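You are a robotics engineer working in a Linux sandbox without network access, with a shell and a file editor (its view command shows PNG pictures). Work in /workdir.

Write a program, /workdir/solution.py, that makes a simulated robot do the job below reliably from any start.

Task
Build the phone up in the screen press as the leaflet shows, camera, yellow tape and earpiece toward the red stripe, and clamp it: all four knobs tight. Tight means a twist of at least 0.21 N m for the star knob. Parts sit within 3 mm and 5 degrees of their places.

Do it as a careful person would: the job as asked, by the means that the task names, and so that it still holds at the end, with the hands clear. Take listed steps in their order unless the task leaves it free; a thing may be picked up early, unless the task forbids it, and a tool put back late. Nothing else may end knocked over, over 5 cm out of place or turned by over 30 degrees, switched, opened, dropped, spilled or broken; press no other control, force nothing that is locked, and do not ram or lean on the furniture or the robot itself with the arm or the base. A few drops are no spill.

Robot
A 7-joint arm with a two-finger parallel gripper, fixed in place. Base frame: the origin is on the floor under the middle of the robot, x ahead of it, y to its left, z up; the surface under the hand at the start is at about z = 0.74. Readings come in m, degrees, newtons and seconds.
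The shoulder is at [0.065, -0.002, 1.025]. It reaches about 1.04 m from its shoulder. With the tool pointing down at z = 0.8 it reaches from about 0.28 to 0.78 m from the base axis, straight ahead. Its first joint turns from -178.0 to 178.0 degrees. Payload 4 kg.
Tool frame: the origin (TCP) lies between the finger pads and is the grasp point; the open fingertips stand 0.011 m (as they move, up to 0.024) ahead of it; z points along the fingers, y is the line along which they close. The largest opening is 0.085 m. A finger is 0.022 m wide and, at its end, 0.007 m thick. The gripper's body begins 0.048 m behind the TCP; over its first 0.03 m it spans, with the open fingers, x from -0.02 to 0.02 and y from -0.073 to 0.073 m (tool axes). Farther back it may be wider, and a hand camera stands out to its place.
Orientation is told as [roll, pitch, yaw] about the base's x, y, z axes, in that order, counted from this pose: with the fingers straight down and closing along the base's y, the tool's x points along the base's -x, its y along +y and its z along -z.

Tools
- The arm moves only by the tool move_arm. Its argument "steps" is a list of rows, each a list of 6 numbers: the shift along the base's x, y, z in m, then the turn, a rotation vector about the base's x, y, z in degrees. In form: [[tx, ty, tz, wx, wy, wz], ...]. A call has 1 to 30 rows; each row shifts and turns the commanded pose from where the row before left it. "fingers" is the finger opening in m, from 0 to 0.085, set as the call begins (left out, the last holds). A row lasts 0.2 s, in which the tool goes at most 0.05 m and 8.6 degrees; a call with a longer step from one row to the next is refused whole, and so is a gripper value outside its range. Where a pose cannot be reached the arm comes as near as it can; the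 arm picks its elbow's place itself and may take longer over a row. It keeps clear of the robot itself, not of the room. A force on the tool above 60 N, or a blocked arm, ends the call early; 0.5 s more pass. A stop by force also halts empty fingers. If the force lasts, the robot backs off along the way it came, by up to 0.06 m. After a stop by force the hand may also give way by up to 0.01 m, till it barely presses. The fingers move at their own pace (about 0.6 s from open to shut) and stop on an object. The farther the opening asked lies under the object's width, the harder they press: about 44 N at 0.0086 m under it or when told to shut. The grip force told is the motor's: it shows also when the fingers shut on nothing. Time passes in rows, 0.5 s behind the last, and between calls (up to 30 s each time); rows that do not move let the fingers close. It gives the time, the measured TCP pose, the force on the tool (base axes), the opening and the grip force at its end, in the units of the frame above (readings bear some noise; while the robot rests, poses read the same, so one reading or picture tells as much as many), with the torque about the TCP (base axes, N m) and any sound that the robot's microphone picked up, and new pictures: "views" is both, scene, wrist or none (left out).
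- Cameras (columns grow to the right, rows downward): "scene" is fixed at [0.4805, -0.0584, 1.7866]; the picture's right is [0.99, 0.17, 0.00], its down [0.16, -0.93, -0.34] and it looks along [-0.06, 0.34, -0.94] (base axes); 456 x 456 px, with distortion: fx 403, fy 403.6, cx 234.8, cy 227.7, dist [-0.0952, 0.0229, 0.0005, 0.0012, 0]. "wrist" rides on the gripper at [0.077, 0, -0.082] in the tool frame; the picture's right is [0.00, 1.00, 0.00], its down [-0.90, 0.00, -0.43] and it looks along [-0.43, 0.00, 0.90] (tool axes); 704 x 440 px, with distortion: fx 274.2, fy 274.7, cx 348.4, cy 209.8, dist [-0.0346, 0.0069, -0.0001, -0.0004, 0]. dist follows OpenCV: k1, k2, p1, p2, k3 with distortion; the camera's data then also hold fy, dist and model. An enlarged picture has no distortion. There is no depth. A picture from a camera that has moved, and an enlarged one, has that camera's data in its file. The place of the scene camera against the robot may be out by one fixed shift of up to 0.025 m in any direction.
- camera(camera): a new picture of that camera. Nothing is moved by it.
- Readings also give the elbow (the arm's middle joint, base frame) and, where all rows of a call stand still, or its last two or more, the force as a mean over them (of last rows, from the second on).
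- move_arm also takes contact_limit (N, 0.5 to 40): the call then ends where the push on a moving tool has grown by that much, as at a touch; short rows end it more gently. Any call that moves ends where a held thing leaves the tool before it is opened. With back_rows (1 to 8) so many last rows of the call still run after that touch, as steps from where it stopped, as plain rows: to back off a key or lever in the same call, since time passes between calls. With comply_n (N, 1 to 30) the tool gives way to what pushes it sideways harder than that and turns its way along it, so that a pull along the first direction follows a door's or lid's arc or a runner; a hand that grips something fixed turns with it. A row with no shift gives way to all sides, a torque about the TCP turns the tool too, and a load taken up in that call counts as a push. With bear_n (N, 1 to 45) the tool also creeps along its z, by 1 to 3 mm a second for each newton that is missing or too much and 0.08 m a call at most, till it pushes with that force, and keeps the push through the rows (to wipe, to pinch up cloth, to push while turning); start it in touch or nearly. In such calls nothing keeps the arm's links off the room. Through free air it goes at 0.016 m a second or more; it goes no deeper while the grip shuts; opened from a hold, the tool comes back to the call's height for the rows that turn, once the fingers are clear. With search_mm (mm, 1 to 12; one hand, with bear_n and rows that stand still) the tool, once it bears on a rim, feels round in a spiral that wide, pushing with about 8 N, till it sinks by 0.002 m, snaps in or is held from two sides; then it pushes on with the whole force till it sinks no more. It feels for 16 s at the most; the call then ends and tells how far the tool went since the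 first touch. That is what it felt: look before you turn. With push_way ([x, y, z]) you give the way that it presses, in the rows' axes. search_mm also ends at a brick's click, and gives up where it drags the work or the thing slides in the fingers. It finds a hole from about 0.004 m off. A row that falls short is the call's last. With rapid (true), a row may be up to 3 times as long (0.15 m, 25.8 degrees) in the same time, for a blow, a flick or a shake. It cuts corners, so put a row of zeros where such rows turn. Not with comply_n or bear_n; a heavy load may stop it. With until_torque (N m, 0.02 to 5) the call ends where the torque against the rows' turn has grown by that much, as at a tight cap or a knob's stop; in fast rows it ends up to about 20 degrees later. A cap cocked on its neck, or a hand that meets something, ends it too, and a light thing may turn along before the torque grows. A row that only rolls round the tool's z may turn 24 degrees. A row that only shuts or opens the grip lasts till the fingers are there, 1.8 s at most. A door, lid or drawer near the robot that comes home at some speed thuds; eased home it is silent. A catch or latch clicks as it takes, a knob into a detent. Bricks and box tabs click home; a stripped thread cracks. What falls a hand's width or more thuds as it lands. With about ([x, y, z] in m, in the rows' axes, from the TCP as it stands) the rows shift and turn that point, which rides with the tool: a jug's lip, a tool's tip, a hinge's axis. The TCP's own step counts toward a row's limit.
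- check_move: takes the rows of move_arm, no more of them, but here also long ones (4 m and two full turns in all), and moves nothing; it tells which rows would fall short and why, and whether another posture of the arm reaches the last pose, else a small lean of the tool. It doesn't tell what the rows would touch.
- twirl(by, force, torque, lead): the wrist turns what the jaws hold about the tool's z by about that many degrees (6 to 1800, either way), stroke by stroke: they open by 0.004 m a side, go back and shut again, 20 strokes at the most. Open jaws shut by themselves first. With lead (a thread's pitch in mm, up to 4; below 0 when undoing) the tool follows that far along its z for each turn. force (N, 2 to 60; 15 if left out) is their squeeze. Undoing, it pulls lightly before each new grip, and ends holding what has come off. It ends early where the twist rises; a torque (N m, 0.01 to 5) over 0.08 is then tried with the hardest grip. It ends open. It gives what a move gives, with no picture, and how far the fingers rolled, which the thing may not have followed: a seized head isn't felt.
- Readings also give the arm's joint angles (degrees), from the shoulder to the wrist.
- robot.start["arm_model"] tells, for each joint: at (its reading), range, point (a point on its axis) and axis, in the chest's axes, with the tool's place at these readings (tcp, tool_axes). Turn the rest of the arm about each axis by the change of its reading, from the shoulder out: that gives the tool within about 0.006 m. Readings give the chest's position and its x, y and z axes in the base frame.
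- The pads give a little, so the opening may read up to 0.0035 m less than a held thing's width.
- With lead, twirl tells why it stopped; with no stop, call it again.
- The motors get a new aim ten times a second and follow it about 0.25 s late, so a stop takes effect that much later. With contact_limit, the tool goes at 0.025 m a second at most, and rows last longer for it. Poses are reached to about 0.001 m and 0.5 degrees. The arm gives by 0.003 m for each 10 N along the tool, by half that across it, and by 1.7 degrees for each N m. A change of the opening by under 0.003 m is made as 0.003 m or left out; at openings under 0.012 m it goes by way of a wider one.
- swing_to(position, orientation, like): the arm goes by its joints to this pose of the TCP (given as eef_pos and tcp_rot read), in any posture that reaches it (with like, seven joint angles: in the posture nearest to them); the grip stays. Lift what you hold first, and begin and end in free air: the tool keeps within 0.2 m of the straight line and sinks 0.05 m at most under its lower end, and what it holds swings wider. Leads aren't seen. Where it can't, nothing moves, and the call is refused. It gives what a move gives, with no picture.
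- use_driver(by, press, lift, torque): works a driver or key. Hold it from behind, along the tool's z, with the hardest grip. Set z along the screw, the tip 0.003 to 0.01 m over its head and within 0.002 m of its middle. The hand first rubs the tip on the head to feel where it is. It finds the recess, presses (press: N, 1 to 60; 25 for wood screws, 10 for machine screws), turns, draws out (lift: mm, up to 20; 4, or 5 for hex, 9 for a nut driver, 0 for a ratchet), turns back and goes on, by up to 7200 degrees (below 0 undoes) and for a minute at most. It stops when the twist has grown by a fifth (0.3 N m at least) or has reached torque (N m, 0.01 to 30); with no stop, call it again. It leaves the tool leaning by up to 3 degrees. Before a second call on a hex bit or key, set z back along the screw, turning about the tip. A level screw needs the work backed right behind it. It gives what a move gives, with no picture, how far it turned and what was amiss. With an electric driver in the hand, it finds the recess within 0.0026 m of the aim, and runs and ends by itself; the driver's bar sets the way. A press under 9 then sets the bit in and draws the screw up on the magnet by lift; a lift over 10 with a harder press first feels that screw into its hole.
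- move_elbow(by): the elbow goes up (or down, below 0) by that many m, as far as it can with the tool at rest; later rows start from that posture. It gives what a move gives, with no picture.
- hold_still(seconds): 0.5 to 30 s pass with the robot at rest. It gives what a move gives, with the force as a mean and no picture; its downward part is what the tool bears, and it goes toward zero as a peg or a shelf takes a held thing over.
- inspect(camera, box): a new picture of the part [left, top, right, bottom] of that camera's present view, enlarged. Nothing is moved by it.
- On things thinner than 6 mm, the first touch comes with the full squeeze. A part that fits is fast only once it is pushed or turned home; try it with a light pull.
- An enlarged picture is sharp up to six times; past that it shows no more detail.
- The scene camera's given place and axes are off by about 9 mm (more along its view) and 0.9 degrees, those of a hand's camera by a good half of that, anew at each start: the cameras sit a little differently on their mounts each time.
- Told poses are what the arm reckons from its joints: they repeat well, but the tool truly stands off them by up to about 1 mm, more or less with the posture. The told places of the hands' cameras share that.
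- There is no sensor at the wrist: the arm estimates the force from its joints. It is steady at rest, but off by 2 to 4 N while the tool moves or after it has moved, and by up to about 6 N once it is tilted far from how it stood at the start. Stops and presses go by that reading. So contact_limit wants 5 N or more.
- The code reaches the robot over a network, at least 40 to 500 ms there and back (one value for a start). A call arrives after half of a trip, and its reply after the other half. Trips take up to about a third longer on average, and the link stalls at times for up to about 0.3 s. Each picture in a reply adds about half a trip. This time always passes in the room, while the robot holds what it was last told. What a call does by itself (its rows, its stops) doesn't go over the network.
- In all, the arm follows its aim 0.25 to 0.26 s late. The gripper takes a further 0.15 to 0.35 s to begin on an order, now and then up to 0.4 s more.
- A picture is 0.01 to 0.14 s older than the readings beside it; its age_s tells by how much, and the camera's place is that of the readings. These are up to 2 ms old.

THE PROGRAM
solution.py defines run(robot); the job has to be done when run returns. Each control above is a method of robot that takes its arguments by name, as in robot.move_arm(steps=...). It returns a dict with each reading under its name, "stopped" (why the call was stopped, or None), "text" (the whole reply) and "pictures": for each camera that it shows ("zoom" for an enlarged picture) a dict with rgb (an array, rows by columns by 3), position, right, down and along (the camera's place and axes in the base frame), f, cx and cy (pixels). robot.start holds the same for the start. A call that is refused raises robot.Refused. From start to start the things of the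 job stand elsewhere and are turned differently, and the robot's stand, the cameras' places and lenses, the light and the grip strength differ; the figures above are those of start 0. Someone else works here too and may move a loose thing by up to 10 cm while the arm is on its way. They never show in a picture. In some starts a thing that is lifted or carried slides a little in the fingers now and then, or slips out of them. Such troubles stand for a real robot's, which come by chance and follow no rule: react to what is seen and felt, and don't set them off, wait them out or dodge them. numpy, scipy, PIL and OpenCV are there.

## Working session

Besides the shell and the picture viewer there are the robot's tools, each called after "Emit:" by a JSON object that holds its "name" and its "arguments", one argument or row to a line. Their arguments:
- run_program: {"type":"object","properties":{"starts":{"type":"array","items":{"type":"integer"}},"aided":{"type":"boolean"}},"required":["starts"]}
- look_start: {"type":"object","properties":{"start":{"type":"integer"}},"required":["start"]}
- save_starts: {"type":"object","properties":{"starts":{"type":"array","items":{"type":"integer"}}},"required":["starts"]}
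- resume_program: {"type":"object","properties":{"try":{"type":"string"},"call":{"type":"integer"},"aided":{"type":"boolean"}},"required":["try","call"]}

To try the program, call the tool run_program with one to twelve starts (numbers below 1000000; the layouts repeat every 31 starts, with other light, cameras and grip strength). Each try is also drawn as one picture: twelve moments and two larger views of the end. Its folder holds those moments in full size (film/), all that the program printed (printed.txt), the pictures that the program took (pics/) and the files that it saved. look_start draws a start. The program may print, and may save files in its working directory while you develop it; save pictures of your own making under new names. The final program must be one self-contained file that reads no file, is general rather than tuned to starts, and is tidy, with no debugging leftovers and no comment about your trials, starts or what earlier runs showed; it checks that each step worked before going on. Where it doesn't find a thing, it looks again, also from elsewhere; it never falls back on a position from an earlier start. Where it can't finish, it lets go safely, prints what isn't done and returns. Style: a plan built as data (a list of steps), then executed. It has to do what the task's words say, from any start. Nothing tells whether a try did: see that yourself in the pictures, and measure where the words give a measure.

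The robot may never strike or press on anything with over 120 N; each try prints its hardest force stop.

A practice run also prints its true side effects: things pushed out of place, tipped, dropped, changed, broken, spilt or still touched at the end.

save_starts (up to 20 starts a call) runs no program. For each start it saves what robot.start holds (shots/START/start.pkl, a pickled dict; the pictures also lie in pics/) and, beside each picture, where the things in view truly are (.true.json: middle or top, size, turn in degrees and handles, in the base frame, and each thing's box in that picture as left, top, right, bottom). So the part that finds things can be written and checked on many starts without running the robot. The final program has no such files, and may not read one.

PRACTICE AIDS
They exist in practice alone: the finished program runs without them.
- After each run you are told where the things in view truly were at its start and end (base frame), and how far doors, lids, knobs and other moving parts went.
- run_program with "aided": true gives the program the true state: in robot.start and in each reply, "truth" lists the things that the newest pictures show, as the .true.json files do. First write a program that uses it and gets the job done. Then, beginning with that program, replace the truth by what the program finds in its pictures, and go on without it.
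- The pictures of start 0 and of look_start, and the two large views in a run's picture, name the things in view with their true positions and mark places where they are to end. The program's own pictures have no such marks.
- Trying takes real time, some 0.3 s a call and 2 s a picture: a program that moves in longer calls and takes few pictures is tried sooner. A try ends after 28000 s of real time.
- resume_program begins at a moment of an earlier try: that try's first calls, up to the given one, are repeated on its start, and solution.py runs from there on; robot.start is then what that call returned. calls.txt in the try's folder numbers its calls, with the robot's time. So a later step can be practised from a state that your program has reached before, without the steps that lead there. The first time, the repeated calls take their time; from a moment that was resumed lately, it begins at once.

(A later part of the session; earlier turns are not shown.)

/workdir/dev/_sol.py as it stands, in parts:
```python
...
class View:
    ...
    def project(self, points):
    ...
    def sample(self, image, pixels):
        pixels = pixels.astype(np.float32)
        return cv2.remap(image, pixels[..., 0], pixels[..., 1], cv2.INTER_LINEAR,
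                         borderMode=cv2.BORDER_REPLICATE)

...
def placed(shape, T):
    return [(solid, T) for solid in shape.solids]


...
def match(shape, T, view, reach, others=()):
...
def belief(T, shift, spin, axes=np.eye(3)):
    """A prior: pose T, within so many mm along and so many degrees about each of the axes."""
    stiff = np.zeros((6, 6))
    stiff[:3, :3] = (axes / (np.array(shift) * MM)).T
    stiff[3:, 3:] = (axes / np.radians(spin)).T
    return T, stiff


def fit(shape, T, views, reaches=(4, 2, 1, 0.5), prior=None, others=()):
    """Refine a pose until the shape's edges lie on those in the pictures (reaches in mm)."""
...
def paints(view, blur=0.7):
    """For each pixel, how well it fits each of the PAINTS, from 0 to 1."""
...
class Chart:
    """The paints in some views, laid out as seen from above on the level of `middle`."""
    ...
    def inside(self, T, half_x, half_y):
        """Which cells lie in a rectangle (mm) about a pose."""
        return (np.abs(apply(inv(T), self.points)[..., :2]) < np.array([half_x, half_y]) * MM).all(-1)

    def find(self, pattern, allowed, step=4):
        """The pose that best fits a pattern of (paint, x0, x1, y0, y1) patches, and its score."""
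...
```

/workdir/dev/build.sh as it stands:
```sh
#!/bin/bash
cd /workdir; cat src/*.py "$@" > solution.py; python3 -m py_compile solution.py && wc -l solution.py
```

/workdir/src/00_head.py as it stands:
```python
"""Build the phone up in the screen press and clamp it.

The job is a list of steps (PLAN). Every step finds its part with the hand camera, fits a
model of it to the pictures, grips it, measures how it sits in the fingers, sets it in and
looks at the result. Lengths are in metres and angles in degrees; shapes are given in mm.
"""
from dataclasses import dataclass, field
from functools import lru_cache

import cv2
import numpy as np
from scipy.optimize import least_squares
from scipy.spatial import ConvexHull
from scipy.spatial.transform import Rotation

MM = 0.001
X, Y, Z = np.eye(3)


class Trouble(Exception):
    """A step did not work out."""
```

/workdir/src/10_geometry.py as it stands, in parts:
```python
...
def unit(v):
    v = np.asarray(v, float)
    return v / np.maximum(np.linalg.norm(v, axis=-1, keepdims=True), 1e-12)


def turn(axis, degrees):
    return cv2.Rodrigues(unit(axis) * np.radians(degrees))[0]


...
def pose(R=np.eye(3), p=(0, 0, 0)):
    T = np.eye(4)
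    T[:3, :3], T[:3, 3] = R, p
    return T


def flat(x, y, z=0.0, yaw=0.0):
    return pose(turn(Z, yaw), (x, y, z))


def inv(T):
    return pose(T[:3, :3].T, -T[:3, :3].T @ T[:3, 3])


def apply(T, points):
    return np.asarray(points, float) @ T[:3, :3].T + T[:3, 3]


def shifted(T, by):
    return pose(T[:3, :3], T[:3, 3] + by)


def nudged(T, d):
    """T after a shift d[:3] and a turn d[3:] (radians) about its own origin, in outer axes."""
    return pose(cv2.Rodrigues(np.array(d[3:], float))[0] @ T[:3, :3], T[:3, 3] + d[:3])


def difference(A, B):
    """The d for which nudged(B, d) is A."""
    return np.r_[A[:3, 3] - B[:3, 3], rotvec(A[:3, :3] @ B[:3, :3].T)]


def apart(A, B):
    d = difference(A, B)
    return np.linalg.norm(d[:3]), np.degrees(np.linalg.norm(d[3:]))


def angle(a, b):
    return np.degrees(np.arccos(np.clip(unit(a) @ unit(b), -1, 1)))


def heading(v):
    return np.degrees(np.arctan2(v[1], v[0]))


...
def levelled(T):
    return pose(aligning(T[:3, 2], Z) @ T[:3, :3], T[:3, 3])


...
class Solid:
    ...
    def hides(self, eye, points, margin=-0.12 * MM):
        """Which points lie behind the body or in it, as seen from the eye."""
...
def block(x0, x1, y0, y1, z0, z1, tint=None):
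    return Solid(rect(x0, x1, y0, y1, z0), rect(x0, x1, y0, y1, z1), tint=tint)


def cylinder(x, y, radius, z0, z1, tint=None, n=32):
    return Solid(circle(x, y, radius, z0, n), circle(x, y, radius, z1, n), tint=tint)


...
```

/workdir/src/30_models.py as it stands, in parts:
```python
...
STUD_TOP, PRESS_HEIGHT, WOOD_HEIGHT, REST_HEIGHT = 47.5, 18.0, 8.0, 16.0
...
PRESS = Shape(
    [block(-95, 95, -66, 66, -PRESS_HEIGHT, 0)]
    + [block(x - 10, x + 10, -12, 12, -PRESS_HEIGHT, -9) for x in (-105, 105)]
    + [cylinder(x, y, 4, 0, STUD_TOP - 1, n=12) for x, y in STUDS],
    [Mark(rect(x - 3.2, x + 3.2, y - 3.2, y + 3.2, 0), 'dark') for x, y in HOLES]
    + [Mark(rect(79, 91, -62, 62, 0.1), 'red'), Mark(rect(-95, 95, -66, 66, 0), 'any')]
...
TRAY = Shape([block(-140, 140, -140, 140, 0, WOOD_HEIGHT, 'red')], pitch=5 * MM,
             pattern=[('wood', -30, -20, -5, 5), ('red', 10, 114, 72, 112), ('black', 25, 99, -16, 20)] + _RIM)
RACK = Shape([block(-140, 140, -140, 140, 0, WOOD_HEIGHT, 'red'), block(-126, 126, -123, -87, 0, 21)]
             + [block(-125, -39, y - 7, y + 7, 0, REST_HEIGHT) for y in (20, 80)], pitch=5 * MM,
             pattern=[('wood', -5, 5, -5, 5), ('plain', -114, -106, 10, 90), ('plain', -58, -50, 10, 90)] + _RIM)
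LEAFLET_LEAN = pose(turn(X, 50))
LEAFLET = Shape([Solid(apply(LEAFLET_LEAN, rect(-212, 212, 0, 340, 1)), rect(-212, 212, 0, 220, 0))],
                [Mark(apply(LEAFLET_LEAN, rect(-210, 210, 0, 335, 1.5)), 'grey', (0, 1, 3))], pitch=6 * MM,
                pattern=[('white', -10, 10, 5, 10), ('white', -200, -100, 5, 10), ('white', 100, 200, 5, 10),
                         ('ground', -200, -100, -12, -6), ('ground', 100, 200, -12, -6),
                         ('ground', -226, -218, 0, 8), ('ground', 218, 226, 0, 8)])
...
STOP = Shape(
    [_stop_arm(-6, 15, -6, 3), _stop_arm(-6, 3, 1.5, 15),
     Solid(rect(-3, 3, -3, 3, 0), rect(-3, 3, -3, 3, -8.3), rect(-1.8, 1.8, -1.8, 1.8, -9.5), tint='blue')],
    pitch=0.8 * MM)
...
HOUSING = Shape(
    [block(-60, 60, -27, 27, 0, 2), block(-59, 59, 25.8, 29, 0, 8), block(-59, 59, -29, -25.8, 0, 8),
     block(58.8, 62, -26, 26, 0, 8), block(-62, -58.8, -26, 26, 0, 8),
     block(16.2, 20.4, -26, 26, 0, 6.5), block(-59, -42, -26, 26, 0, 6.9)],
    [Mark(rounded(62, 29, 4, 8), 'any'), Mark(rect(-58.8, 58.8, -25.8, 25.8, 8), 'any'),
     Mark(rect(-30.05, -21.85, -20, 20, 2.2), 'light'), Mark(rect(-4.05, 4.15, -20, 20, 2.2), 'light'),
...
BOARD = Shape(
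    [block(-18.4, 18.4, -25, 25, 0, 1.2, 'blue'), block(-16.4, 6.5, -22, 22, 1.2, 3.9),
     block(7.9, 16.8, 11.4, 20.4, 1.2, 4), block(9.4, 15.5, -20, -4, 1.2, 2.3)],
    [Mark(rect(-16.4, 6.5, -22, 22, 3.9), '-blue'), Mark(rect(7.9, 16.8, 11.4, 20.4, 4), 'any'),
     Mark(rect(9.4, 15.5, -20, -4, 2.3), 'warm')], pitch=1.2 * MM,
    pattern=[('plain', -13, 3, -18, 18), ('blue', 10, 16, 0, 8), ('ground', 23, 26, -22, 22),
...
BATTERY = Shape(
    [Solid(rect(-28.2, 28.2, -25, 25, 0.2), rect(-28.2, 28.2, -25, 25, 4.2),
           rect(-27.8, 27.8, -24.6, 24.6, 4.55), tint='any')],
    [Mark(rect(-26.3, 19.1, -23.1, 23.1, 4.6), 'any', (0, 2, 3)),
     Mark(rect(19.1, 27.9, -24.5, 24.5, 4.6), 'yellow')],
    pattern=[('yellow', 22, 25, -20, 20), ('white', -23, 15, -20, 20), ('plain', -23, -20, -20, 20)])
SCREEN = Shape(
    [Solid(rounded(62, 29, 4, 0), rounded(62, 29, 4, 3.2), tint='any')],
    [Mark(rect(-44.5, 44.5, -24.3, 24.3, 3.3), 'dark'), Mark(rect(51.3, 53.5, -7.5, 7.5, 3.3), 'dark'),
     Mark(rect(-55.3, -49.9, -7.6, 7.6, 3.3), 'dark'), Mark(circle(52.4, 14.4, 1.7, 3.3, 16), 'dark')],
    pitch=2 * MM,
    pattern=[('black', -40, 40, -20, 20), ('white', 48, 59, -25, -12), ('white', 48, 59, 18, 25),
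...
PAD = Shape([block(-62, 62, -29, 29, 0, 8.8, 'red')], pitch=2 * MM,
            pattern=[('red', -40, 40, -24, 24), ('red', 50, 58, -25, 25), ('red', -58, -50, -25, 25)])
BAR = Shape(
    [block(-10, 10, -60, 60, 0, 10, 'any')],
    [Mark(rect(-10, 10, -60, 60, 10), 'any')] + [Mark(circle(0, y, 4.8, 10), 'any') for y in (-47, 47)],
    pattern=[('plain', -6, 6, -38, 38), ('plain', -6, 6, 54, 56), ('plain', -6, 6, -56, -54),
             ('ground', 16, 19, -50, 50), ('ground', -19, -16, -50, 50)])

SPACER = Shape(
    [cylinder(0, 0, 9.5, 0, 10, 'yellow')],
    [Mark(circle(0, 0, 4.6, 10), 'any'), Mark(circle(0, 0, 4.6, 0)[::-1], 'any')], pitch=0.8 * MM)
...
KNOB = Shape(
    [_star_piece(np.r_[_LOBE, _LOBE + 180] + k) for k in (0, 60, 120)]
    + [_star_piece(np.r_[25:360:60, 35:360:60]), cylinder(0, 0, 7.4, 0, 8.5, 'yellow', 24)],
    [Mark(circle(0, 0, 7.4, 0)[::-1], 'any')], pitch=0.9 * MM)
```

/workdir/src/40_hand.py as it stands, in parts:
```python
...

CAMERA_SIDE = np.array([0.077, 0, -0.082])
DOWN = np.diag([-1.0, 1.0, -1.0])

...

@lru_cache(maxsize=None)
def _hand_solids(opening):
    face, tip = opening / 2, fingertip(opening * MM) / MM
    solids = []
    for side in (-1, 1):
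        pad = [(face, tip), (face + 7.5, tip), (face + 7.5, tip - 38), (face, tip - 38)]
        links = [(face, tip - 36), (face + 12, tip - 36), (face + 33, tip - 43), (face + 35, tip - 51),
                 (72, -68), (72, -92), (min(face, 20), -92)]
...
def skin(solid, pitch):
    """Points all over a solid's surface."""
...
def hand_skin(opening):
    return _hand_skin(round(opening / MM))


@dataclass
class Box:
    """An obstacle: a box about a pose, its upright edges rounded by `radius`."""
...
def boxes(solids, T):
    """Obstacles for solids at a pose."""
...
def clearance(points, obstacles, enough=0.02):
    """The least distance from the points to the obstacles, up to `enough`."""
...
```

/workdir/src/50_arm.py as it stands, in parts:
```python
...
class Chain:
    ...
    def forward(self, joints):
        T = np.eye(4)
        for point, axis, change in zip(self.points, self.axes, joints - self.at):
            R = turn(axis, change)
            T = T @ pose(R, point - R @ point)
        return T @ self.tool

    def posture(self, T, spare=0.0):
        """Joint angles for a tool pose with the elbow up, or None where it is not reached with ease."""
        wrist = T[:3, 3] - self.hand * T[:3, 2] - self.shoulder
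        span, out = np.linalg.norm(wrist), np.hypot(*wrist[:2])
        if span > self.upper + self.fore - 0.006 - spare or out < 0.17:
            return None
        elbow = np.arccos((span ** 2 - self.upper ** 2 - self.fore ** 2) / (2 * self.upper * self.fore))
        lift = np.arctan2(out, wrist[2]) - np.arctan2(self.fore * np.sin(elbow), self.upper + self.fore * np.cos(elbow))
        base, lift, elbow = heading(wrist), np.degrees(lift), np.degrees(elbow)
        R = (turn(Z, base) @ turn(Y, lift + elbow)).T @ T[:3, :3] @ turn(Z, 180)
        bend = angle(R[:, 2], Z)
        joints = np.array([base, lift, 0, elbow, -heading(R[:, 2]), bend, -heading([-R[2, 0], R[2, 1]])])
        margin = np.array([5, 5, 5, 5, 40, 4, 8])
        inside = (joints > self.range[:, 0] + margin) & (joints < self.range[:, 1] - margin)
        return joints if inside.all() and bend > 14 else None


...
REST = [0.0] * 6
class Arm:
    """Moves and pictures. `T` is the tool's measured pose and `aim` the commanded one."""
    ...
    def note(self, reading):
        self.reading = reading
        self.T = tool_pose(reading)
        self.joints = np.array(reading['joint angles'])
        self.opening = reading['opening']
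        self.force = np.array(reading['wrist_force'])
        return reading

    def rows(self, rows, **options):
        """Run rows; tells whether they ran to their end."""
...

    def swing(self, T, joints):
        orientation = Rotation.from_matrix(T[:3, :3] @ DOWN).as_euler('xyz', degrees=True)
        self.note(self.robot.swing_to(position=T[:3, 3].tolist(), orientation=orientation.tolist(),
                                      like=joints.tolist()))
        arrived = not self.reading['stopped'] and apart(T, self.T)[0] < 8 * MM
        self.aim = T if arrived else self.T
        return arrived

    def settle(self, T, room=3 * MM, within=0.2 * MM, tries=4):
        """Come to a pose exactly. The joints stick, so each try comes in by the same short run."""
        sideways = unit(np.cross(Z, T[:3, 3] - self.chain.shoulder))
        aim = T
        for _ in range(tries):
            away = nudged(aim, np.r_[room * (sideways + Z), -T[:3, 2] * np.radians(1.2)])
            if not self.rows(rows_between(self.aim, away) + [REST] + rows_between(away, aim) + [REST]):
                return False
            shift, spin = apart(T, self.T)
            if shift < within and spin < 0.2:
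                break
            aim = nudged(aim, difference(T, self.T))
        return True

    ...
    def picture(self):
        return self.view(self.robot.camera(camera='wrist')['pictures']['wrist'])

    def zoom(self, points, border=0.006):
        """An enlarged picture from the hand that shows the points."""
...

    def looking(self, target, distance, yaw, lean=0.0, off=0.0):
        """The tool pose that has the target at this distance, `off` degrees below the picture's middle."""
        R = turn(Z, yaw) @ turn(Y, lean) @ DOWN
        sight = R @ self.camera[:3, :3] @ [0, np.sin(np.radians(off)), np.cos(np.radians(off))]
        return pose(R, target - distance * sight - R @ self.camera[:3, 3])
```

View /workdir/dev/m.png

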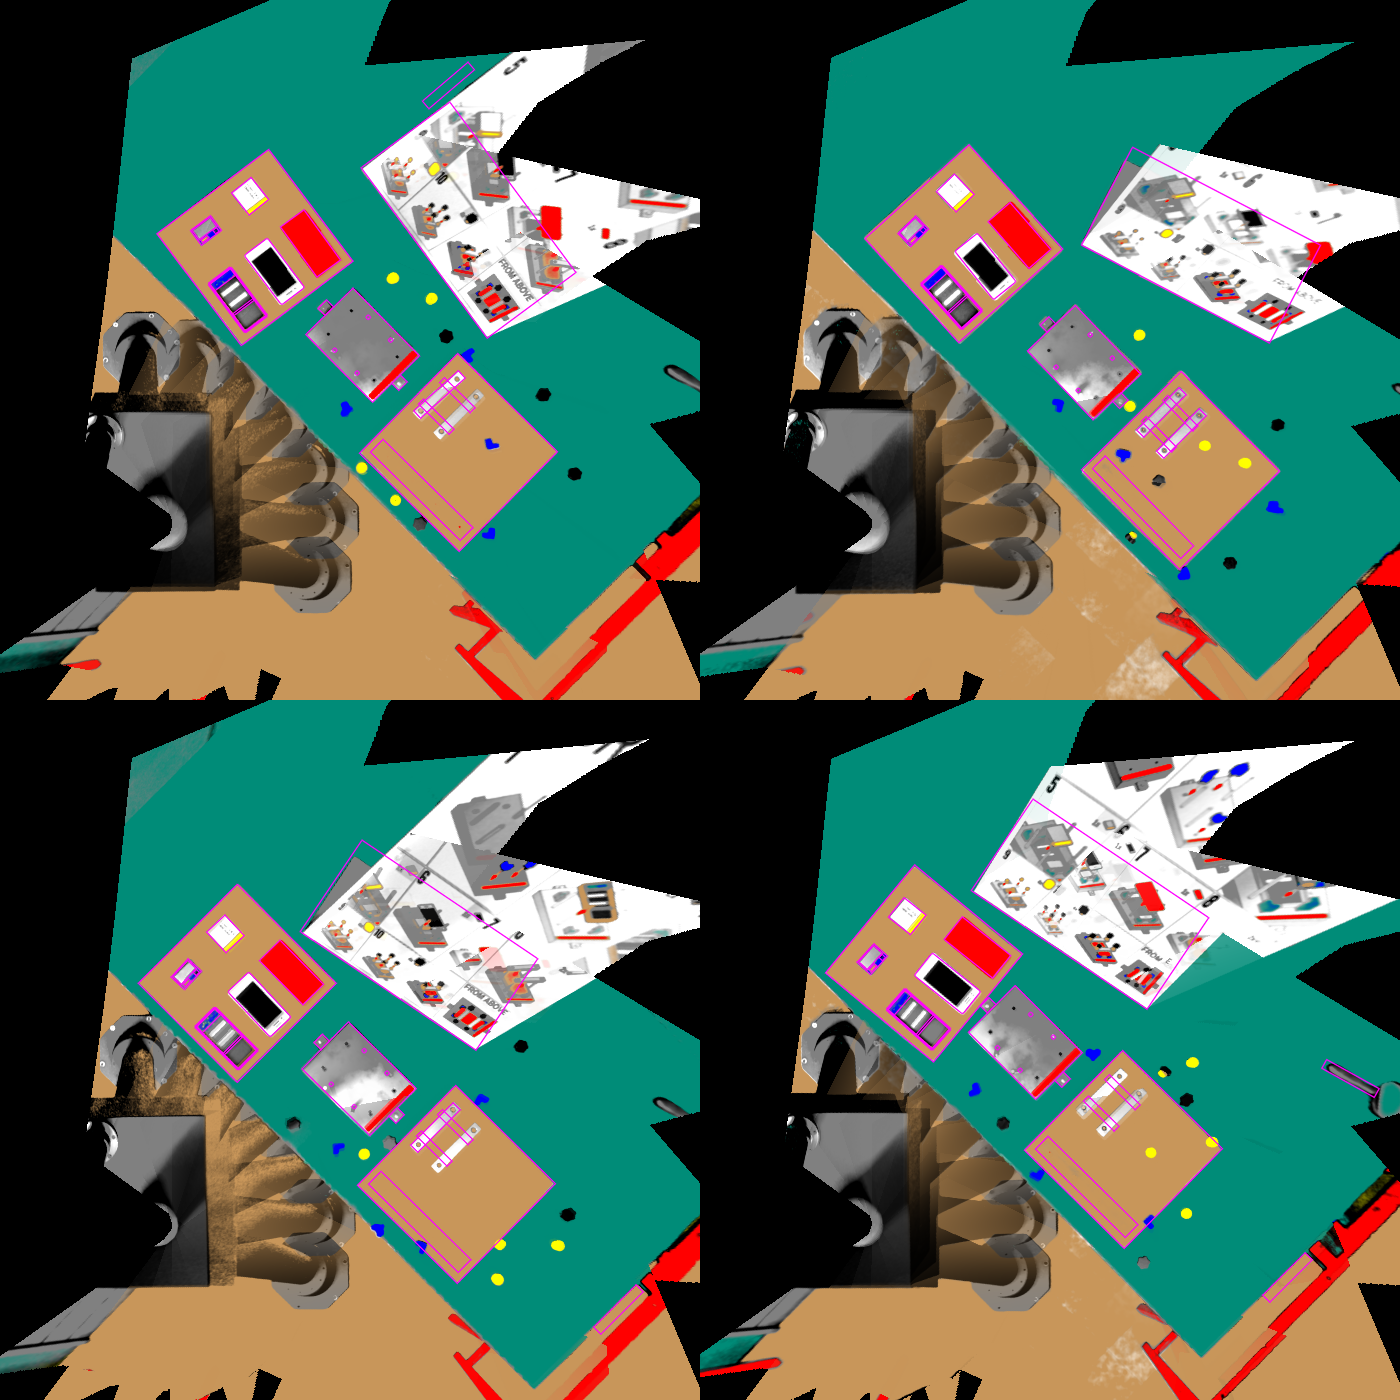

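```bash
cd /workdir && python3 - <<'EOF'
p='src/30_models.py'; s=open(p).read()
s=s.replace("""('ground', 16, 19, -50, 50), ('ground', -19, -16, -50, 50)])""","""('ground', 16, 19, -50, 50), ('ground', -19, -16, -50, 50),
             ('ground', -6, 6, 67, 70), ('ground', -6, 6, -70, -67)])""")
open(p,'w').write(s)
p='src/50_arm.py'; s=open(p).read()
i=s.index("    def looking(")
s=s[:i]+'''    def looking(self, target, distance, R):
        """The tool pose, turned as R, that has the target at this distance in the picture's middle."""
        camera = self.camera @ self.mount
        return pose(R, target - R @ (distance * camera[:3, 2] + camera[:3, 3]))


'''
open(p,'w').write(s)
p='src/40_hand.py'; s=open(p).read()
s=s.replace("CAMERA_SIDE = np.array([0.077, 0, -0.082])\n","")
open(p,'w').write(s)
EOF
cat > src/60_bench.py <<'EOF'
# ---------------------------------------------------------------- what is known of the bench

TABLE_LEVEL, REACH = 0.74, 0.98
FLAT_PARTS = {HOUSING: 1, BOARD: 1, BATTERY: 1, SCREEN: 1, PAD: 1, BAR: 2}
SMALL_PARTS = (STOP, KNOB, SPACER)
ROUGH = {STOP: cylinder(0, 0, 15, -12, 12), KNOB: cylinder(0, 0, 17, -12, 14), SPACER: cylinder(0, 0, 12, -12, 6)}


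@dataclass(eq=False)
class Thing:
    """A part. Until it is `measured`, a small part's pose tells no more than its place."""
    shape: Shape
    T: np.ndarray
    measured: bool = False
    misses: int = 0

    @property
    def rough(self):
        return self.shape in ROUGH and not self.measured

    @property
    def middle(self):
        return self.T[:3, 3] if self.rough else apply(self.T, self.shape.middle)

    @property
    def solids(self):
        return [ROUGH[self.shape]] if self.rough else self.shape.solids


class Bench:
    """The table, the fixtures on it, the loose parts and those that are built in."""

    def __init__(self, shoulder):
        self.shoulder, self.level, self.outline = shoulder, TABLE_LEVEL, None
        self.fixtures, self.loose, self.built = {}, [], []

    @property
    def press(self):
        return self.fixtures[PRESS]

    def inland(self, points):
        """How far points lie inside the table's edge."""
        return -(points[..., :2] @ self.outline[:, :2].T + self.outline[:, 2]).max(-1)

    def bodies(self, but=None):
        fixed = [(solid, T) for shape, T in self.fixtures.items() for solid in shape.solids]
        return fixed + [(solid, thing.T) for thing in self.built + self.loose
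                        if thing is not but and not thing.rough for solid in thing.solids]

    def firm(self, but=None):
        """The obstacles that must not be touched."""
        result = [Box(pose(p=(0, 0, self.level - 1)), np.array([3, 3, 1.0]))]
        for shape, T in self.fixtures.items():
            if shape is LEAFLET:
                result += boxes([block(-216, 216, 0, 345, -40, 3)], T @ LEAFLET_LEAN)
                result += boxes([block(-216, 216, 160, 260, 0, 150), block(-216, 216, 10, 260, 0, 6)], T)
            else:
                result += boxes(shape.solids, T)
        for thing in self.built + [thing for thing in self.loose if thing.shape in FLAT_PARTS]:
            if thing is not but:
                result += boxes(thing.solids, thing.T)
        return result

    def movable(self, but=None):
        return [box for thing in self.loose if thing is not but and thing.shape in SMALL_PARTS
                for box in boxes(thing.solids, thing.T)]

    def ground(self, point):
        """The height of what a thing at this place lies on."""
        heights = [self.level]
        for shape, T in self.fixtures.items():
            for box in boxes(shape.solids, T) if shape is not LEAFLET else ():
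                if box.half[:2].min() > 8 * MM and (np.abs(apply(inv(box.T), point))[:2] < box.half[:2]).all():
                    heights.append(box.T[2, 3] + box.half[2])
        return max(heights)

    def chart(self, views, middle, half, cell=2 * MM):
        """A chart of a place, and which of its cells are free table top."""
        screens = placed(LEAFLET, self.fixtures[LEAFLET]) if LEAFLET in self.fixtures else []
        chart = Chart(views, np.r_[middle[:2], self.level + 14 * MM], half, cell, screens)
        near = np.linalg.norm((chart.points - self.shoulder)[..., :2], axis=-1) < REACH
        if self.outline is None:
            _, labels, stats, _ = cv2.connectedComponentsWithStats(np.uint8(chart.shares['table'] > 0.6))
            if len(stats) < 2 or stats[1:, 4].max() * cell ** 2 < 0.05:
                raise Trouble('the table is not in sight')
            table = labels == 1 + stats[1:, 4].argmax()
            edge = table & (cv2.erode(np.uint8(table), None, borderValue=0) == 0)
            self.outline = ConvexHull(chart.points[edge][:, :2]).equations
        return chart, near & chart.seen & (self.inland(chart.points) > -12 * MM)

    def find_fixtures(self, views):
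        chart, free = self.chart(views, self.shoulder, REACH + 0.1, 2.5 * MM)
        for shape in (LEAFLET, PRESS, TRAY, RACK):
            T, score = chart.find(shape.pattern, free)
            if score > 0.6 and not (shape is PRESS and PRESS in self.fixtures):
                T[2, 3] = self.level + (PRESS_HEIGHT * MM if shape is PRESS else 0)
                if shape is not PRESS:
                    T = fit(shape, T, views, (10, 5, 2), belief(T, (8, 8, 0.1), (0.01, 0.01, 3)), self.bodies()).T
                self.fixtures[shape] = T
                free &= ~chart.inside(T @ flat(0, 0.5), 215, 500) if shape is LEAFLET else True

    def find_flat(self, shape, chart, free):
        """The likeliest place of a flat part in a chart, or None."""
        for thing in self.built + self.loose:
            if thing.shape in FLAT_PARTS:
                free = free & ~chart.inside(thing.T, *(thing.shape.points.max(0)[:2] / MM))
        T, score = chart.find(shape.pattern, free & (self.inland(chart.points) > 0.02))
        T[2, 3] = self.level + REST_HEIGHT * MM
        return Thing(shape, T) if score > 0.6 else None

    def find_small(self, chart, free):
        """The small parts in a chart."""
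        bare = ~chart.inside(self.press, 99, 70) & ~chart.inside(self.press, 118, 15)
        for thing in self.built + self.loose:
            if thing.shape in FLAT_PARTS:
                bare &= ~chart.inside(thing.T, *(thing.shape.points.max(0)[:2] / MM + 4))
        found = []
        for shape, paint, core, areas in ((STOP, 'blue', 6, (110, 1400)), (KNOB, 'plain', 8, (170, 1900)),
                                          (SPACER, 'yellow', 6, (130, 1100))):
            mask = np.uint8((chart.shares[paint] > 0.5) & free & bare)
            mask = cv2.morphologyEx(mask, cv2.MORPH_CLOSE, np.ones((3, 3)))
            size = int(core * MM / chart.cell) | 1
            mask = cv2.morphologyEx(mask, cv2.MORPH_OPEN, cv2.getStructuringElement(cv2.MORPH_ELLIPSE, (size, size)))
            count, labels = cv2.connectedComponents(mask)
            for points in (chart.points[labels == k] for k in range(1, count)):
                middle, area = points.mean(0), len(points) * (chart.cell / MM) ** 2
                on_knob = any(thing.shape is KNOB and np.linalg.norm((thing.middle - middle)[:2]) < 17 * MM
                              for thing in found)
                if areas[0] < area < areas[1] and np.ptp(points, axis=0).max() < 0.07 and not on_knob:
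                    found.append(Thing(shape, flat(*middle[:2], self.ground(middle) + 12 * MM)))
        return found

    def find_parts(self, views):
        """List anew all parts that are not built in."""
        chart, free = self.chart(views, self.shoulder, REACH)
        self.loose = []
        for shape, count in FLAT_PARTS.items():
            home = self.fixtures.get(RACK if shape is BAR else TRAY)
            areas = [free] if home is None else [free & chart.inside(home, 150, 150), free]
            for _ in range(count - sum(thing.shape is shape for thing in self.built)):
                thing = next(filter(None, (self.find_flat(shape, chart, area) for area in areas)), None)
                self.loose += [thing] if thing else []
        self.loose += self.find_small(chart, free)


EOF
cat > src/65_move.py <<'EOF'
# ---------------------------------------------------------------- getting about and looking

OPEN = 0.085


class Scout:
    """Takes the hand about the bench without touching anything, and measures with its camera."""

    def __init__(self, robot):
        self.arm = Arm(robot)
        self.bench = Bench(self.arm.chain.shoulder)
        self.held = None

    def outward(self, point):
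        return unit((point - self.bench.shoulder) * [1, 1, 0])

    def hull(self):
        """Points on the hand and on what it holds, in the tool's frame."""
        points = [hand_skin(self.arm.opening)]
        if self.held:
            points.append(apply(self.held.T, part_skin(self.held.shape)))
        return np.vstack(points)

    def aloft(self, azimuth, out=0.52):
        """A pose high over the bench, with the wrist in the middle of its range."""
        return pose(turn(Z, azimuth - 90) @ DOWN,
                    self.bench.shoulder * [1, 1, 0] + turn(Z, azimuth) @ [out, 0, self.bench.level + 0.3])

    def travel(self, goal):
        """Swing to a pose, by the lowest route that is clear."""
        arm, chain = self.arm, self.arm.chain
        points, obstacles = self.hull(), self.bench.firm() + self.bench.movable()
        ends = [clearance(apply(T, points), obstacles) for T in (arm.T, goal)]

        def clear(a, b):
            for share in np.linspace(0, 1, int(np.abs(b - a).max() / 2.5) + 3)[1:-1]:
                T = chain.forward(a + share * (b - a))
                need = min([14 * MM] + [room - 3 * MM + 0.3 * apart(T, end)[0] for room, end in zip(ends, (arm.T, goal))])
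                if clearance(apply(T, points), obstacles) < need:
                    return False
            return True

        def raised(T, by):
            options = (shifted(T, by * (Z - back * self.outward(T[:3, 3]))) for back in (0, 0.5, 1, 2))
            return next((T for T in options if chain.posture(T) is not None), T)

        routes = [[]]
        for by in (0.03, 0.06, 0.1, 0.15):
            routes += [[raised(goal, by)], [raised(arm.T, by)], [raised(arm.T, by), raised(goal, by)]]
        hubs = [self.aloft(heading(self.outward(T[:3, 3])), 0.45) for T in (arm.T, goal)]
        routes += [hubs, [raised(arm.T, 0.08)] + hubs + [raised(goal, 0.08)]]
        for route in routes:
            postures = [chain.posture(T) for T in route + [goal]]
            if all(q is not None for q in postures) and all(map(clear, [arm.joints] + postures, postures)):
                for T, joints in zip(route + [goal], postures):
                    if not arm.swing(T, joints):
                        raise Trouble('the arm was stopped on its way')
                return
        raise Trouble('no clear way for the arm')

    def viewpoint(self, target, distances, earlier=(), leans=(0, 20, 35), outline=None):
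        """A free tool pose that sees the target, from another side than the earlier views did."""
        arm, out = self.arm, self.outward(target)
        options = []
        for distance, lean, yaw in product(distances, leans, range(-180, 180, 20)):
            T = arm.looking(target, distance, turn(np.cross(out, Z), lean) @ turn(Z, heading(out) + yaw) @ DOWN)
            joints = arm.chain.posture(T, 0.01)
            if joints is not None:
                eye = (T @ arm.camera)[:3, 3]
                spread = min([angle(eye - target, view.eye - target) for view in earlier] + [48])
                cost = (np.abs(joints - arm.joints).max() / 25 + abs(lean) / 4 + (distance - distances[0]) * 100
                        + max(angle(eye - target, Z) - 35, 0) / 2 - spread / 2)
                options.append((cost, len(options), T, eye))
        points, obstacles = self.hull(), self.bench.firm() + self.bench.movable()
        tall = placed(LEAFLET, self.bench.fixtures[LEAFLET]) if LEAFLET in self.bench.fixtures else []
        for _, _, T, eye in sorted(options):
            hidden = any(solid.hides(apply(inv(at), eye), apply(inv(at), [target])).any() for solid, at in tall)
            if not hidden and clearance(apply(T, points), obstacles) > 15 * MM:
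                return T
        raise Trouble('no place to look from')

    def sweep(self, out=0.52):
        """Pictures from above, to both sides for as far as the table goes."""
        first, views = heading(self.outward(self.arm.T[:3, 3])), []
        for step in (18, -18):
            for azimuth in np.arange(first + min(step, 0), np.sign(step) * 165, step):
                self.travel(self.aloft(azimuth, out))
                views.append(self.arm.picture())
                ahead = apply(flat(*self.bench.shoulder[:2], self.bench.level, azimuth - 8 + step / 2),
                              [(r, y, 0) for r in np.arange(0.4, 0.8, 0.02) for y in (-0.02, 0, 0.02)])
                seen = views[-1].sample(paints(views[-1])[..., 0], views[-1].project(ahead)[None])
                if seen.mean() < 0.03 and abs(azimuth - first) > 20:
                    break
        return views

    def calibrate(self):
        """Find the camera's true place on the hand, and the press's, from pictures of the press."""
        arm, bench = self.arm, self.bench
        views, found = [], []
        for leans in ((0, 10, 20),) * 4 + ((25, 30, 15),) * 2 + ((-20, -10, 15),):
            self.travel(self.viewpoint(bench.press[:3, 3], (0.26, 0.3), views, leans))
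            view = arm.zoom(apply(bench.press, PRESS.points), 0.015)
            result = fit(PRESS, bench.press, [view], (14, 8, 4, 2, 1, 0.5), belief(bench.press, (9, 9, 5), (1, 1, 4)))
            if result.score > 0.45:
                views.append(view)
                found.append(match(PRESS, result.T, view, 0.6 * MM))
        if len(views) < 4:
            raise Trouble('the press is not seen well enough')

        def errors(d):
            for view in views:
                view.T = view.told @ nudged(arm.mount, d[:6])
            press = nudged(bench.press, d[6:])
            level = press[2, :2] / np.radians(0.01)
            return np.r_[np.concatenate([m.errors(press) * m.weights for m in found]) / (0.3 * MM), level,
                         d[:3] / (5 * MM), d[3:6] / np.radians(0.6)]

        d = least_squares(errors, np.zeros(12), loss='soft_l1', x_scale=MM).x
        arm.mount, bench.fixtures[PRESS] = nudged(arm.mount, d[:6]), levelled(nudged(bench.press, d[6:]))
        bench.level = bench.press[2, 3] - PRESS_HEIGHT * MM

    def survey(self):
        """Find the fixtures and the parts."""
        arm, bench, views = self.arm, self.bench, []
        for out in (0.52, 0.62, 0.42):
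            views += self.sweep(out)
            bench.outline = None
            bench.find_fixtures(views)
            if PRESS in bench.fixtures:
                break
        else:
            raise Trouble('the press is not in sight')
        self.calibrate()
        for view in views:
            view.T = view.told @ arm.mount
        bench.fixtures = {PRESS: bench.press}
        bench.find_fixtures(views)
        bench.find_parts(views)


EOF
python3 - <<'EOF'
p='/workdir/src/00_head.py'; s=open(p).read()
s=s.replace("from functools import lru_cache\n","from functools import lru_cache\nfrom itertools import product\n")
open(p,'w').write(s)
p='/workdir/src/40_hand.py'; s=open(p).read()
s=s.replace('''@dataclass
class Box:''','''@lru_cache(maxsize=None)
def part_skin(shape):
    return np.vstack([skin(solid, 3 * MM) for solid in shape.solids])


@dataclass
class Box:''')
open(p,'w').write(s)
EOF
cat > dev/rec.py <<'EOF'
import pickle,time as _time
LOG=[]
TAG=['']
_view=Arm.view
def _logged(self,picture):
    LOG.append(dict(pic=picture,T=self.T,opening=self.opening,mount=self.mount,tag=TAG[0],t=self.reading['t'])); return _view(self,picture)
Arm.view=_logged
NAMES={id(v):k for k,v in list(globals().items()) if isinstance(v,Shape)}
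def dump_bench(b):
    th=lambda t:(NAMES[id(t.shape)],t.T,t.measured)
    return dict(level=b.level,outline=b.outline,fixtures={NAMES[id(k)]:v for k,v in b.fixtures.items()},loose=[th(t) for t in b.loose],built=[th(t) for t in b.built])
def save(**extra):
    pickle.dump(LOG,open('log.pkl','wb')); pickle.dump(extra,open('extra.pkl','wb'))
np.set_printoptions(suppress=True,precision=2,linewidth=170)
def show(T): return '%s yaw %.1f tilt %.1f'%(np.round(T[:3,3]*1000,1),heading(T[:3,0]),angle(T[:3,2],Z))
EOF
cat > dev/t3.py <<'EOF'
def run(robot):
    s=Scout(robot); TAG[0]='survey'
    _c=s.calibrate
    def cal(): TAG[0]='cal'; _c()
    s.calibrate=cal
    try:
        s.survey()
        print('t',s.arm.reading['t'],'n',len(LOG),'mount',difference(s.arm.mount,np.eye(4))*1000,'press',show(s.bench.press))
        print([NAMES[id(t.shape)] for t in s.bench.loose])
        for k,t in enumerate(s.bench.loose):
            if t.shape in SMALL_PARTS:
                TAG[0]='small%d'%k; views=[]
                for i in range(3):
                    try: s.travel(s.viewpoint(t.middle,(0.17,0.21),views))
                    except Trouble as e: print(k,e); break
                    if i==0: s.arm.picture()
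                    views.append(s.arm.zoom(t.middle+0.022*np.array([[1,1,0],[-1,-1,0],[1,-1,0],[-1,1,0]]),0))
        print('t',s.arm.reading['t'])
    finally:
        save(bench=dump_bench(s.bench),mount=s.arm.mount)
EOF
dev/build.sh dev/rec.py dev/t3.py
```

```text
1162 solution.py
```

Emit:
{"name": "run_program", "arguments": {
  "starts": [0,13]
}}

```text
start 0: the program crashed; ended at 4 s after 5 calls; force stops 0; side effects: none; picture: runs/011_start0/film.png
truly, at the start (base frame, m): gold phone housing middle [0.224, 0.453, 0.76], turned -53.0 degrees; blue logic board middle [0.16, 0.588, 0.758], turned -53.0 degrees; flat phone battery middle [0.248, 0.654, 0.758], turned -53.0 degrees; new phone screen middle [0.296, 0.507, 0.758], turned -53.0 degrees; orange pressure pad middle [0.368, 0.561, 0.76], turned -53.0 degrees; blue corner stop middle [0.686, 0.339, 0.751], turned 125.0 degrees; blue corner stop middle [0.725, -0.015, 0.751], turned -98.0 degrees; blue corner stop middle [0.44, 0.233, 0.746], turned -54.0 degrees; blue corner stop middle [0.728, 0.164, 0.759], turned -168.0 degrees; clamp bar middle [0.624, 0.26, 0.761], turned -45.0 degrees; clamp bar middle [0.663, 0.22, 0.761], turned -45.0 degrees; yellow spacer middle [0.537, 0.495, 0.745], turned -157.0 degrees; yellow spacer middle [0.615, 0.454, 0.745], turned -51.0 degrees; yellow spacer middle [0.54, 0.049, 0.745], turned 53.0 degrees; yellow spacer middle [0.472, 0.114, 0.745], turned 92.0 degrees; star knob middle [0.893, 0.102, 0.75], turned -105.0 degrees
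truly, at the end (base frame, m): gold phone housing middle [0.224, 0.453, 0.76], turned -53.0 degrees; blue logic board middle [0.16, 0.588, 0.758], turned -53.0 degrees; flat phone battery middle [0.248, 0.654, 0.758], turned -53.0 degrees; new phone screen middle [0.296, 0.507, 0.758], turned -53.0 degrees; orange pressure pad middle [0.368, 0.561, 0.76], turned -53.0 degrees; blue corner stop middle [0.686, 0.339, 0.751], turned 125.0 degrees; blue corner stop middle [0.725, -0.015, 0.751], turned -98.0 degrees; blue corner stop middle [0.44, 0.233, 0.746], turned -54.0 degrees; blue corner stop middle [0.728, 0.164, 0.759], turned -168.0 degrees; clamp bar middle [0.624, 0.26, 0.761], turned -45.0 degrees; clamp bar middle [0.663, 0.22, 0.761], turned -45.0 degrees; yellow spacer middle [0.537, 0.495, 0.745], turned -157.0 degrees; yellow spacer middle [0.615, 0.454, 0.745], turned -51.0 degrees; yellow spacer middle [0.54, 0.049, 0.745], turned 53.0 degrees; yellow spacer middle [0.472, 0.114, 0.745], turned 92.0 degrees; star knob middle [0.893, 0.102, 0.75], turned -105.0 degrees
Traceback (most recent call last):
  File "solution.py", line 1149, in run
    s.survey()
    ~~~~~~~~^^
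  File "solution.py", line 1113, in survey
    views += self.sweep(out)
             ~~~~~~~~~~^^^^^
  File "solution.py", line 1074, in sweep
    self.travel(self.aloft(azimuth, out))
    ~~~~~~~~~~~^^^^^^^^^^^^^^^^^^^^^^^^^^
  File "solution.py", line 1043, in travel
    if not arm.swing(T, joints):
           ~~~~~~~~~^^^^^^^^^^^
  File "solution.py", line 799, in swing
    self.note(self.robot.swing_to(position=T[:3, 3].tolist(), orientation=orientation.tolist(),
              ~~~~~~~~~~~~~~~~~~~^^^^^^^^^^^^^^^^^^^^^^^^^^^^^^^^^^^^^^^^^^^^^^^^^^^^^^^^^^^^^^
Refused: it found no way there; nothing moved

start 13: the program crashed; ended at 27 s after 15 calls; force stops 0; side effects: none; picture: runs/011_start13/film.png
truly, at the start (base frame, m): gold phone housing middle [0.253, 0.294, 0.76], turned -44.0 degrees; blue logic board middle [0.169, 0.418, 0.758], turned -44.0 degrees; flat phone battery middle [0.245, 0.497, 0.758], turned -44.0 degrees; new phone screen middle [0.316, 0.359, 0.758], turned -44.0 degrees; orange pressure pad middle [0.378, 0.423, 0.76], turned -44.0 degrees; blue corner stop middle [0.32, 0.111, 0.751], turned 6.0 degrees; blue corner stop middle [0.807, 0.027, 0.759], turned 161.0 degrees; blue corner stop middle [0.476, 0.041, 0.751], turned -43.0 degrees; blue corner stop middle [0.586, -0.134, 0.746], turned -163.0 degrees; clamp bar middle [0.624, 0.119, 0.761], turned -45.0 degrees; clamp bar middle [0.663, 0.079, 0.761], turned -45.0 degrees; yellow spacer middle [0.615, -0.052, 0.753], turned 50.0 degrees; yellow spacer middle [0.677, -0.012, 0.753], turned 140.0 degrees; yellow spacer middle [0.452, 0.07, 0.745], turned 128.0 degrees; yellow spacer middle [0.469, -0.005, 0.749], turned -78.0 degrees; star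 knob middle [0.525, 0.332, 0.75], turned 121.0 degrees
truly, at the end (base frame, m): gold phone housing middle [0.253, 0.294, 0.76], turned -44.0 degrees; blue logic board middle [0.169, 0.418, 0.758], turned -44.0 degrees; flat phone battery middle [0.245, 0.497, 0.758], turned -44.0 degrees; new phone screen middle [0.316, 0.359, 0.758], turned -44.0 degrees; orange pressure pad middle [0.378, 0.423, 0.76], turned -44.0 degrees; blue corner stop middle [0.32, 0.111, 0.751], turned 6.0 degrees; blue corner stop middle [0.807, 0.027, 0.759], turned 161.0 degrees; blue corner stop middle [0.476, 0.041, 0.751], turned -43.0 degrees; blue corner stop middle [0.586, -0.134, 0.746], turned -163.0 degrees; clamp bar middle [0.624, 0.119, 0.761], turned -45.0 degrees; clamp bar middle [0.663, 0.079, 0.761], turned -45.0 degrees; yellow spacer middle [0.615, -0.052, 0.753], turned 50.0 degrees; yellow spacer middle [0.677, -0.012, 0.753], turned 140.0 degrees; yellow spacer middle [0.452, 0.07, 0.745], turned 128.0 degrees; yellow spacer middle [0.469, -0.005, 0.749], turned -78.0 degrees; star knob middle [0.525, 0.332, 0.75], turned 121.0 degrees
Traceback (most recent call last):
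  File "solution.py", line 1149, in run
    s.survey()
    ~~~~~~~~^^
  File "solution.py", line 1113, in survey
    views += self.sweep(out)
             ~~~~~~~~~~^^^^^
  File "solution.py", line 1074, in sweep
    self.travel(self.aloft(azimuth, out))
    ~~~~~~~~~~~^^^^^^^^^^^^^^^^^^^^^^^^^^
  File "solution.py", line 1043, in travel
    if not arm.swing(T, joints):
           ~~~~~~~~~^^^^^^^^^^^
  File "solution.py", line 799, in swing
    self.note(self.robot.swing_to(position=T[:3, 3].tolist(), orientation=orientation.tolist(),
              ~~~~~~~~~~~~~~~~~~~^^^^^^^^^^^^^^^^^^^^^^^^^^^^^^^^^^^^^^^^^^^^^^^^^^^^^^^^^^^^^^
Refused: it found no way there; nothing moved
```

```bash
cd /workdir && cat runs/011_start0/calls.txt | cut -c1-400; cat runs/011_start13/calls.txt | cut -c1-400 | tail -5
```

```text
1 2.0 s swing_to
2 2.1 s camera
3 3.8 s swing_to
4 3.9 s camera
10 22.1 s camera
11 23.9 s swing_to
12 24.2 s camera
13 26.3 s swing_to
14 26.6 s camera
```

View /workdir/runs/011_start13/film.png

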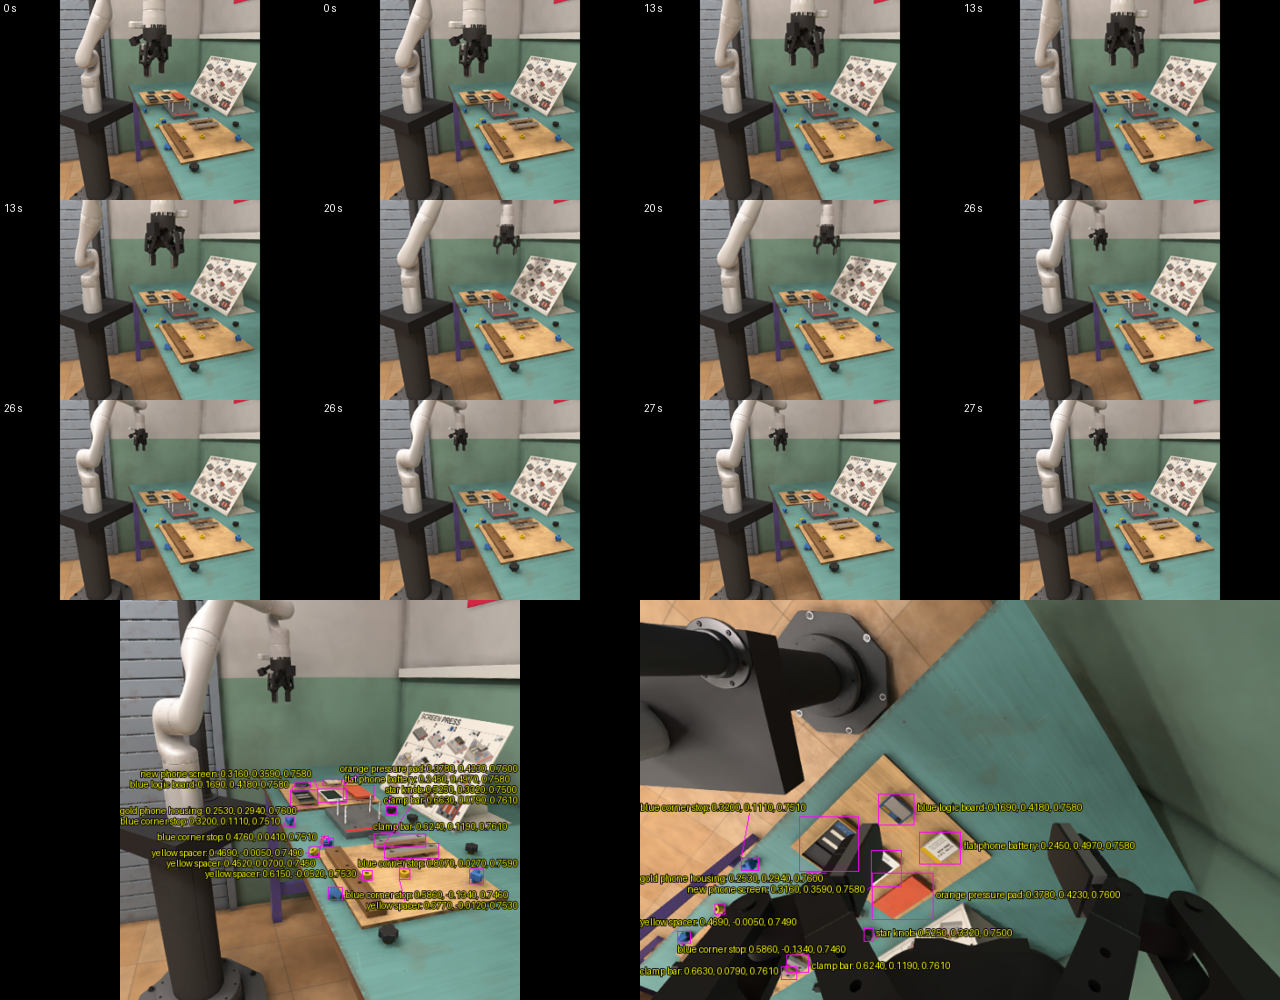

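```bash
cd /workdir && python3 - <<'EOF'
p='src/50_arm.py'; s=open(p).read()
i=s.index("    def swing(self"); j=s.index("    def settle(")
s=s[:i]+'''    def swing(self, T, joints):
        """Go to a pose by the joints, or else by rows along the same way; tells whether it got there."""
        orientation = Rotation.from_matrix(T[:3, :3] @ DOWN).as_euler('xyz', degrees=True)
        try:
            self.note(self.robot.swing_to(position=T[:3, 3].tolist(), orientation=orientation.tolist(),
                                          like=joints.tolist()))
        except self.robot.Refused:
            print('DEBUG swing refused', T[:3, 3], joints)
            way = [self.aim] + [self.chain.forward(q) for q in self.chain.way(self.joints, joints, 6)] + [T]
            return self.rows(sum(map(rows_between, way, way[1:]), []) + [REST])
        arrived = not self.reading['stopped'] and apart(T, self.T)[0] < 8 * MM
        self.aim = T if arrived else self.T
        return arrived

'''+s[j:]
s=s.replace('''    def posture(self''','''    @staticmethod
    def way(a, b, step):
        """The joint angles between two postures."""
        return np.linspace(a, b, int(np.abs(b - a).max() / step) + 3)[1:-1]

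    def posture(self''')
open(p,'w').write(s)
p='src/65_move.py'; s=open(p).read()
s=s.replace("""            for share in np.linspace(0, 1, int(np.abs(b - a).max() / 2.5) + 3)[1:-1]:
                T = chain.forward(a + share * (b - a))
""","""            for T in map(chain.forward, chain.way(a, b, 2.5)):
""")
s=s.replace("first, views = heading(self.outward(self.arm.T[:3, 3])), []","first, views = 18 * round(heading(self.outward(self.arm.T[:3, 3])) / 18), []")
s=s.replace("np.sign(step) * 165, step)","np.sign(step) * 91, step)")
open(p,'w').write(s)
EOF
dev/build.sh dev/rec.py dev/t3.py
```

```text
1172 solution.py
```

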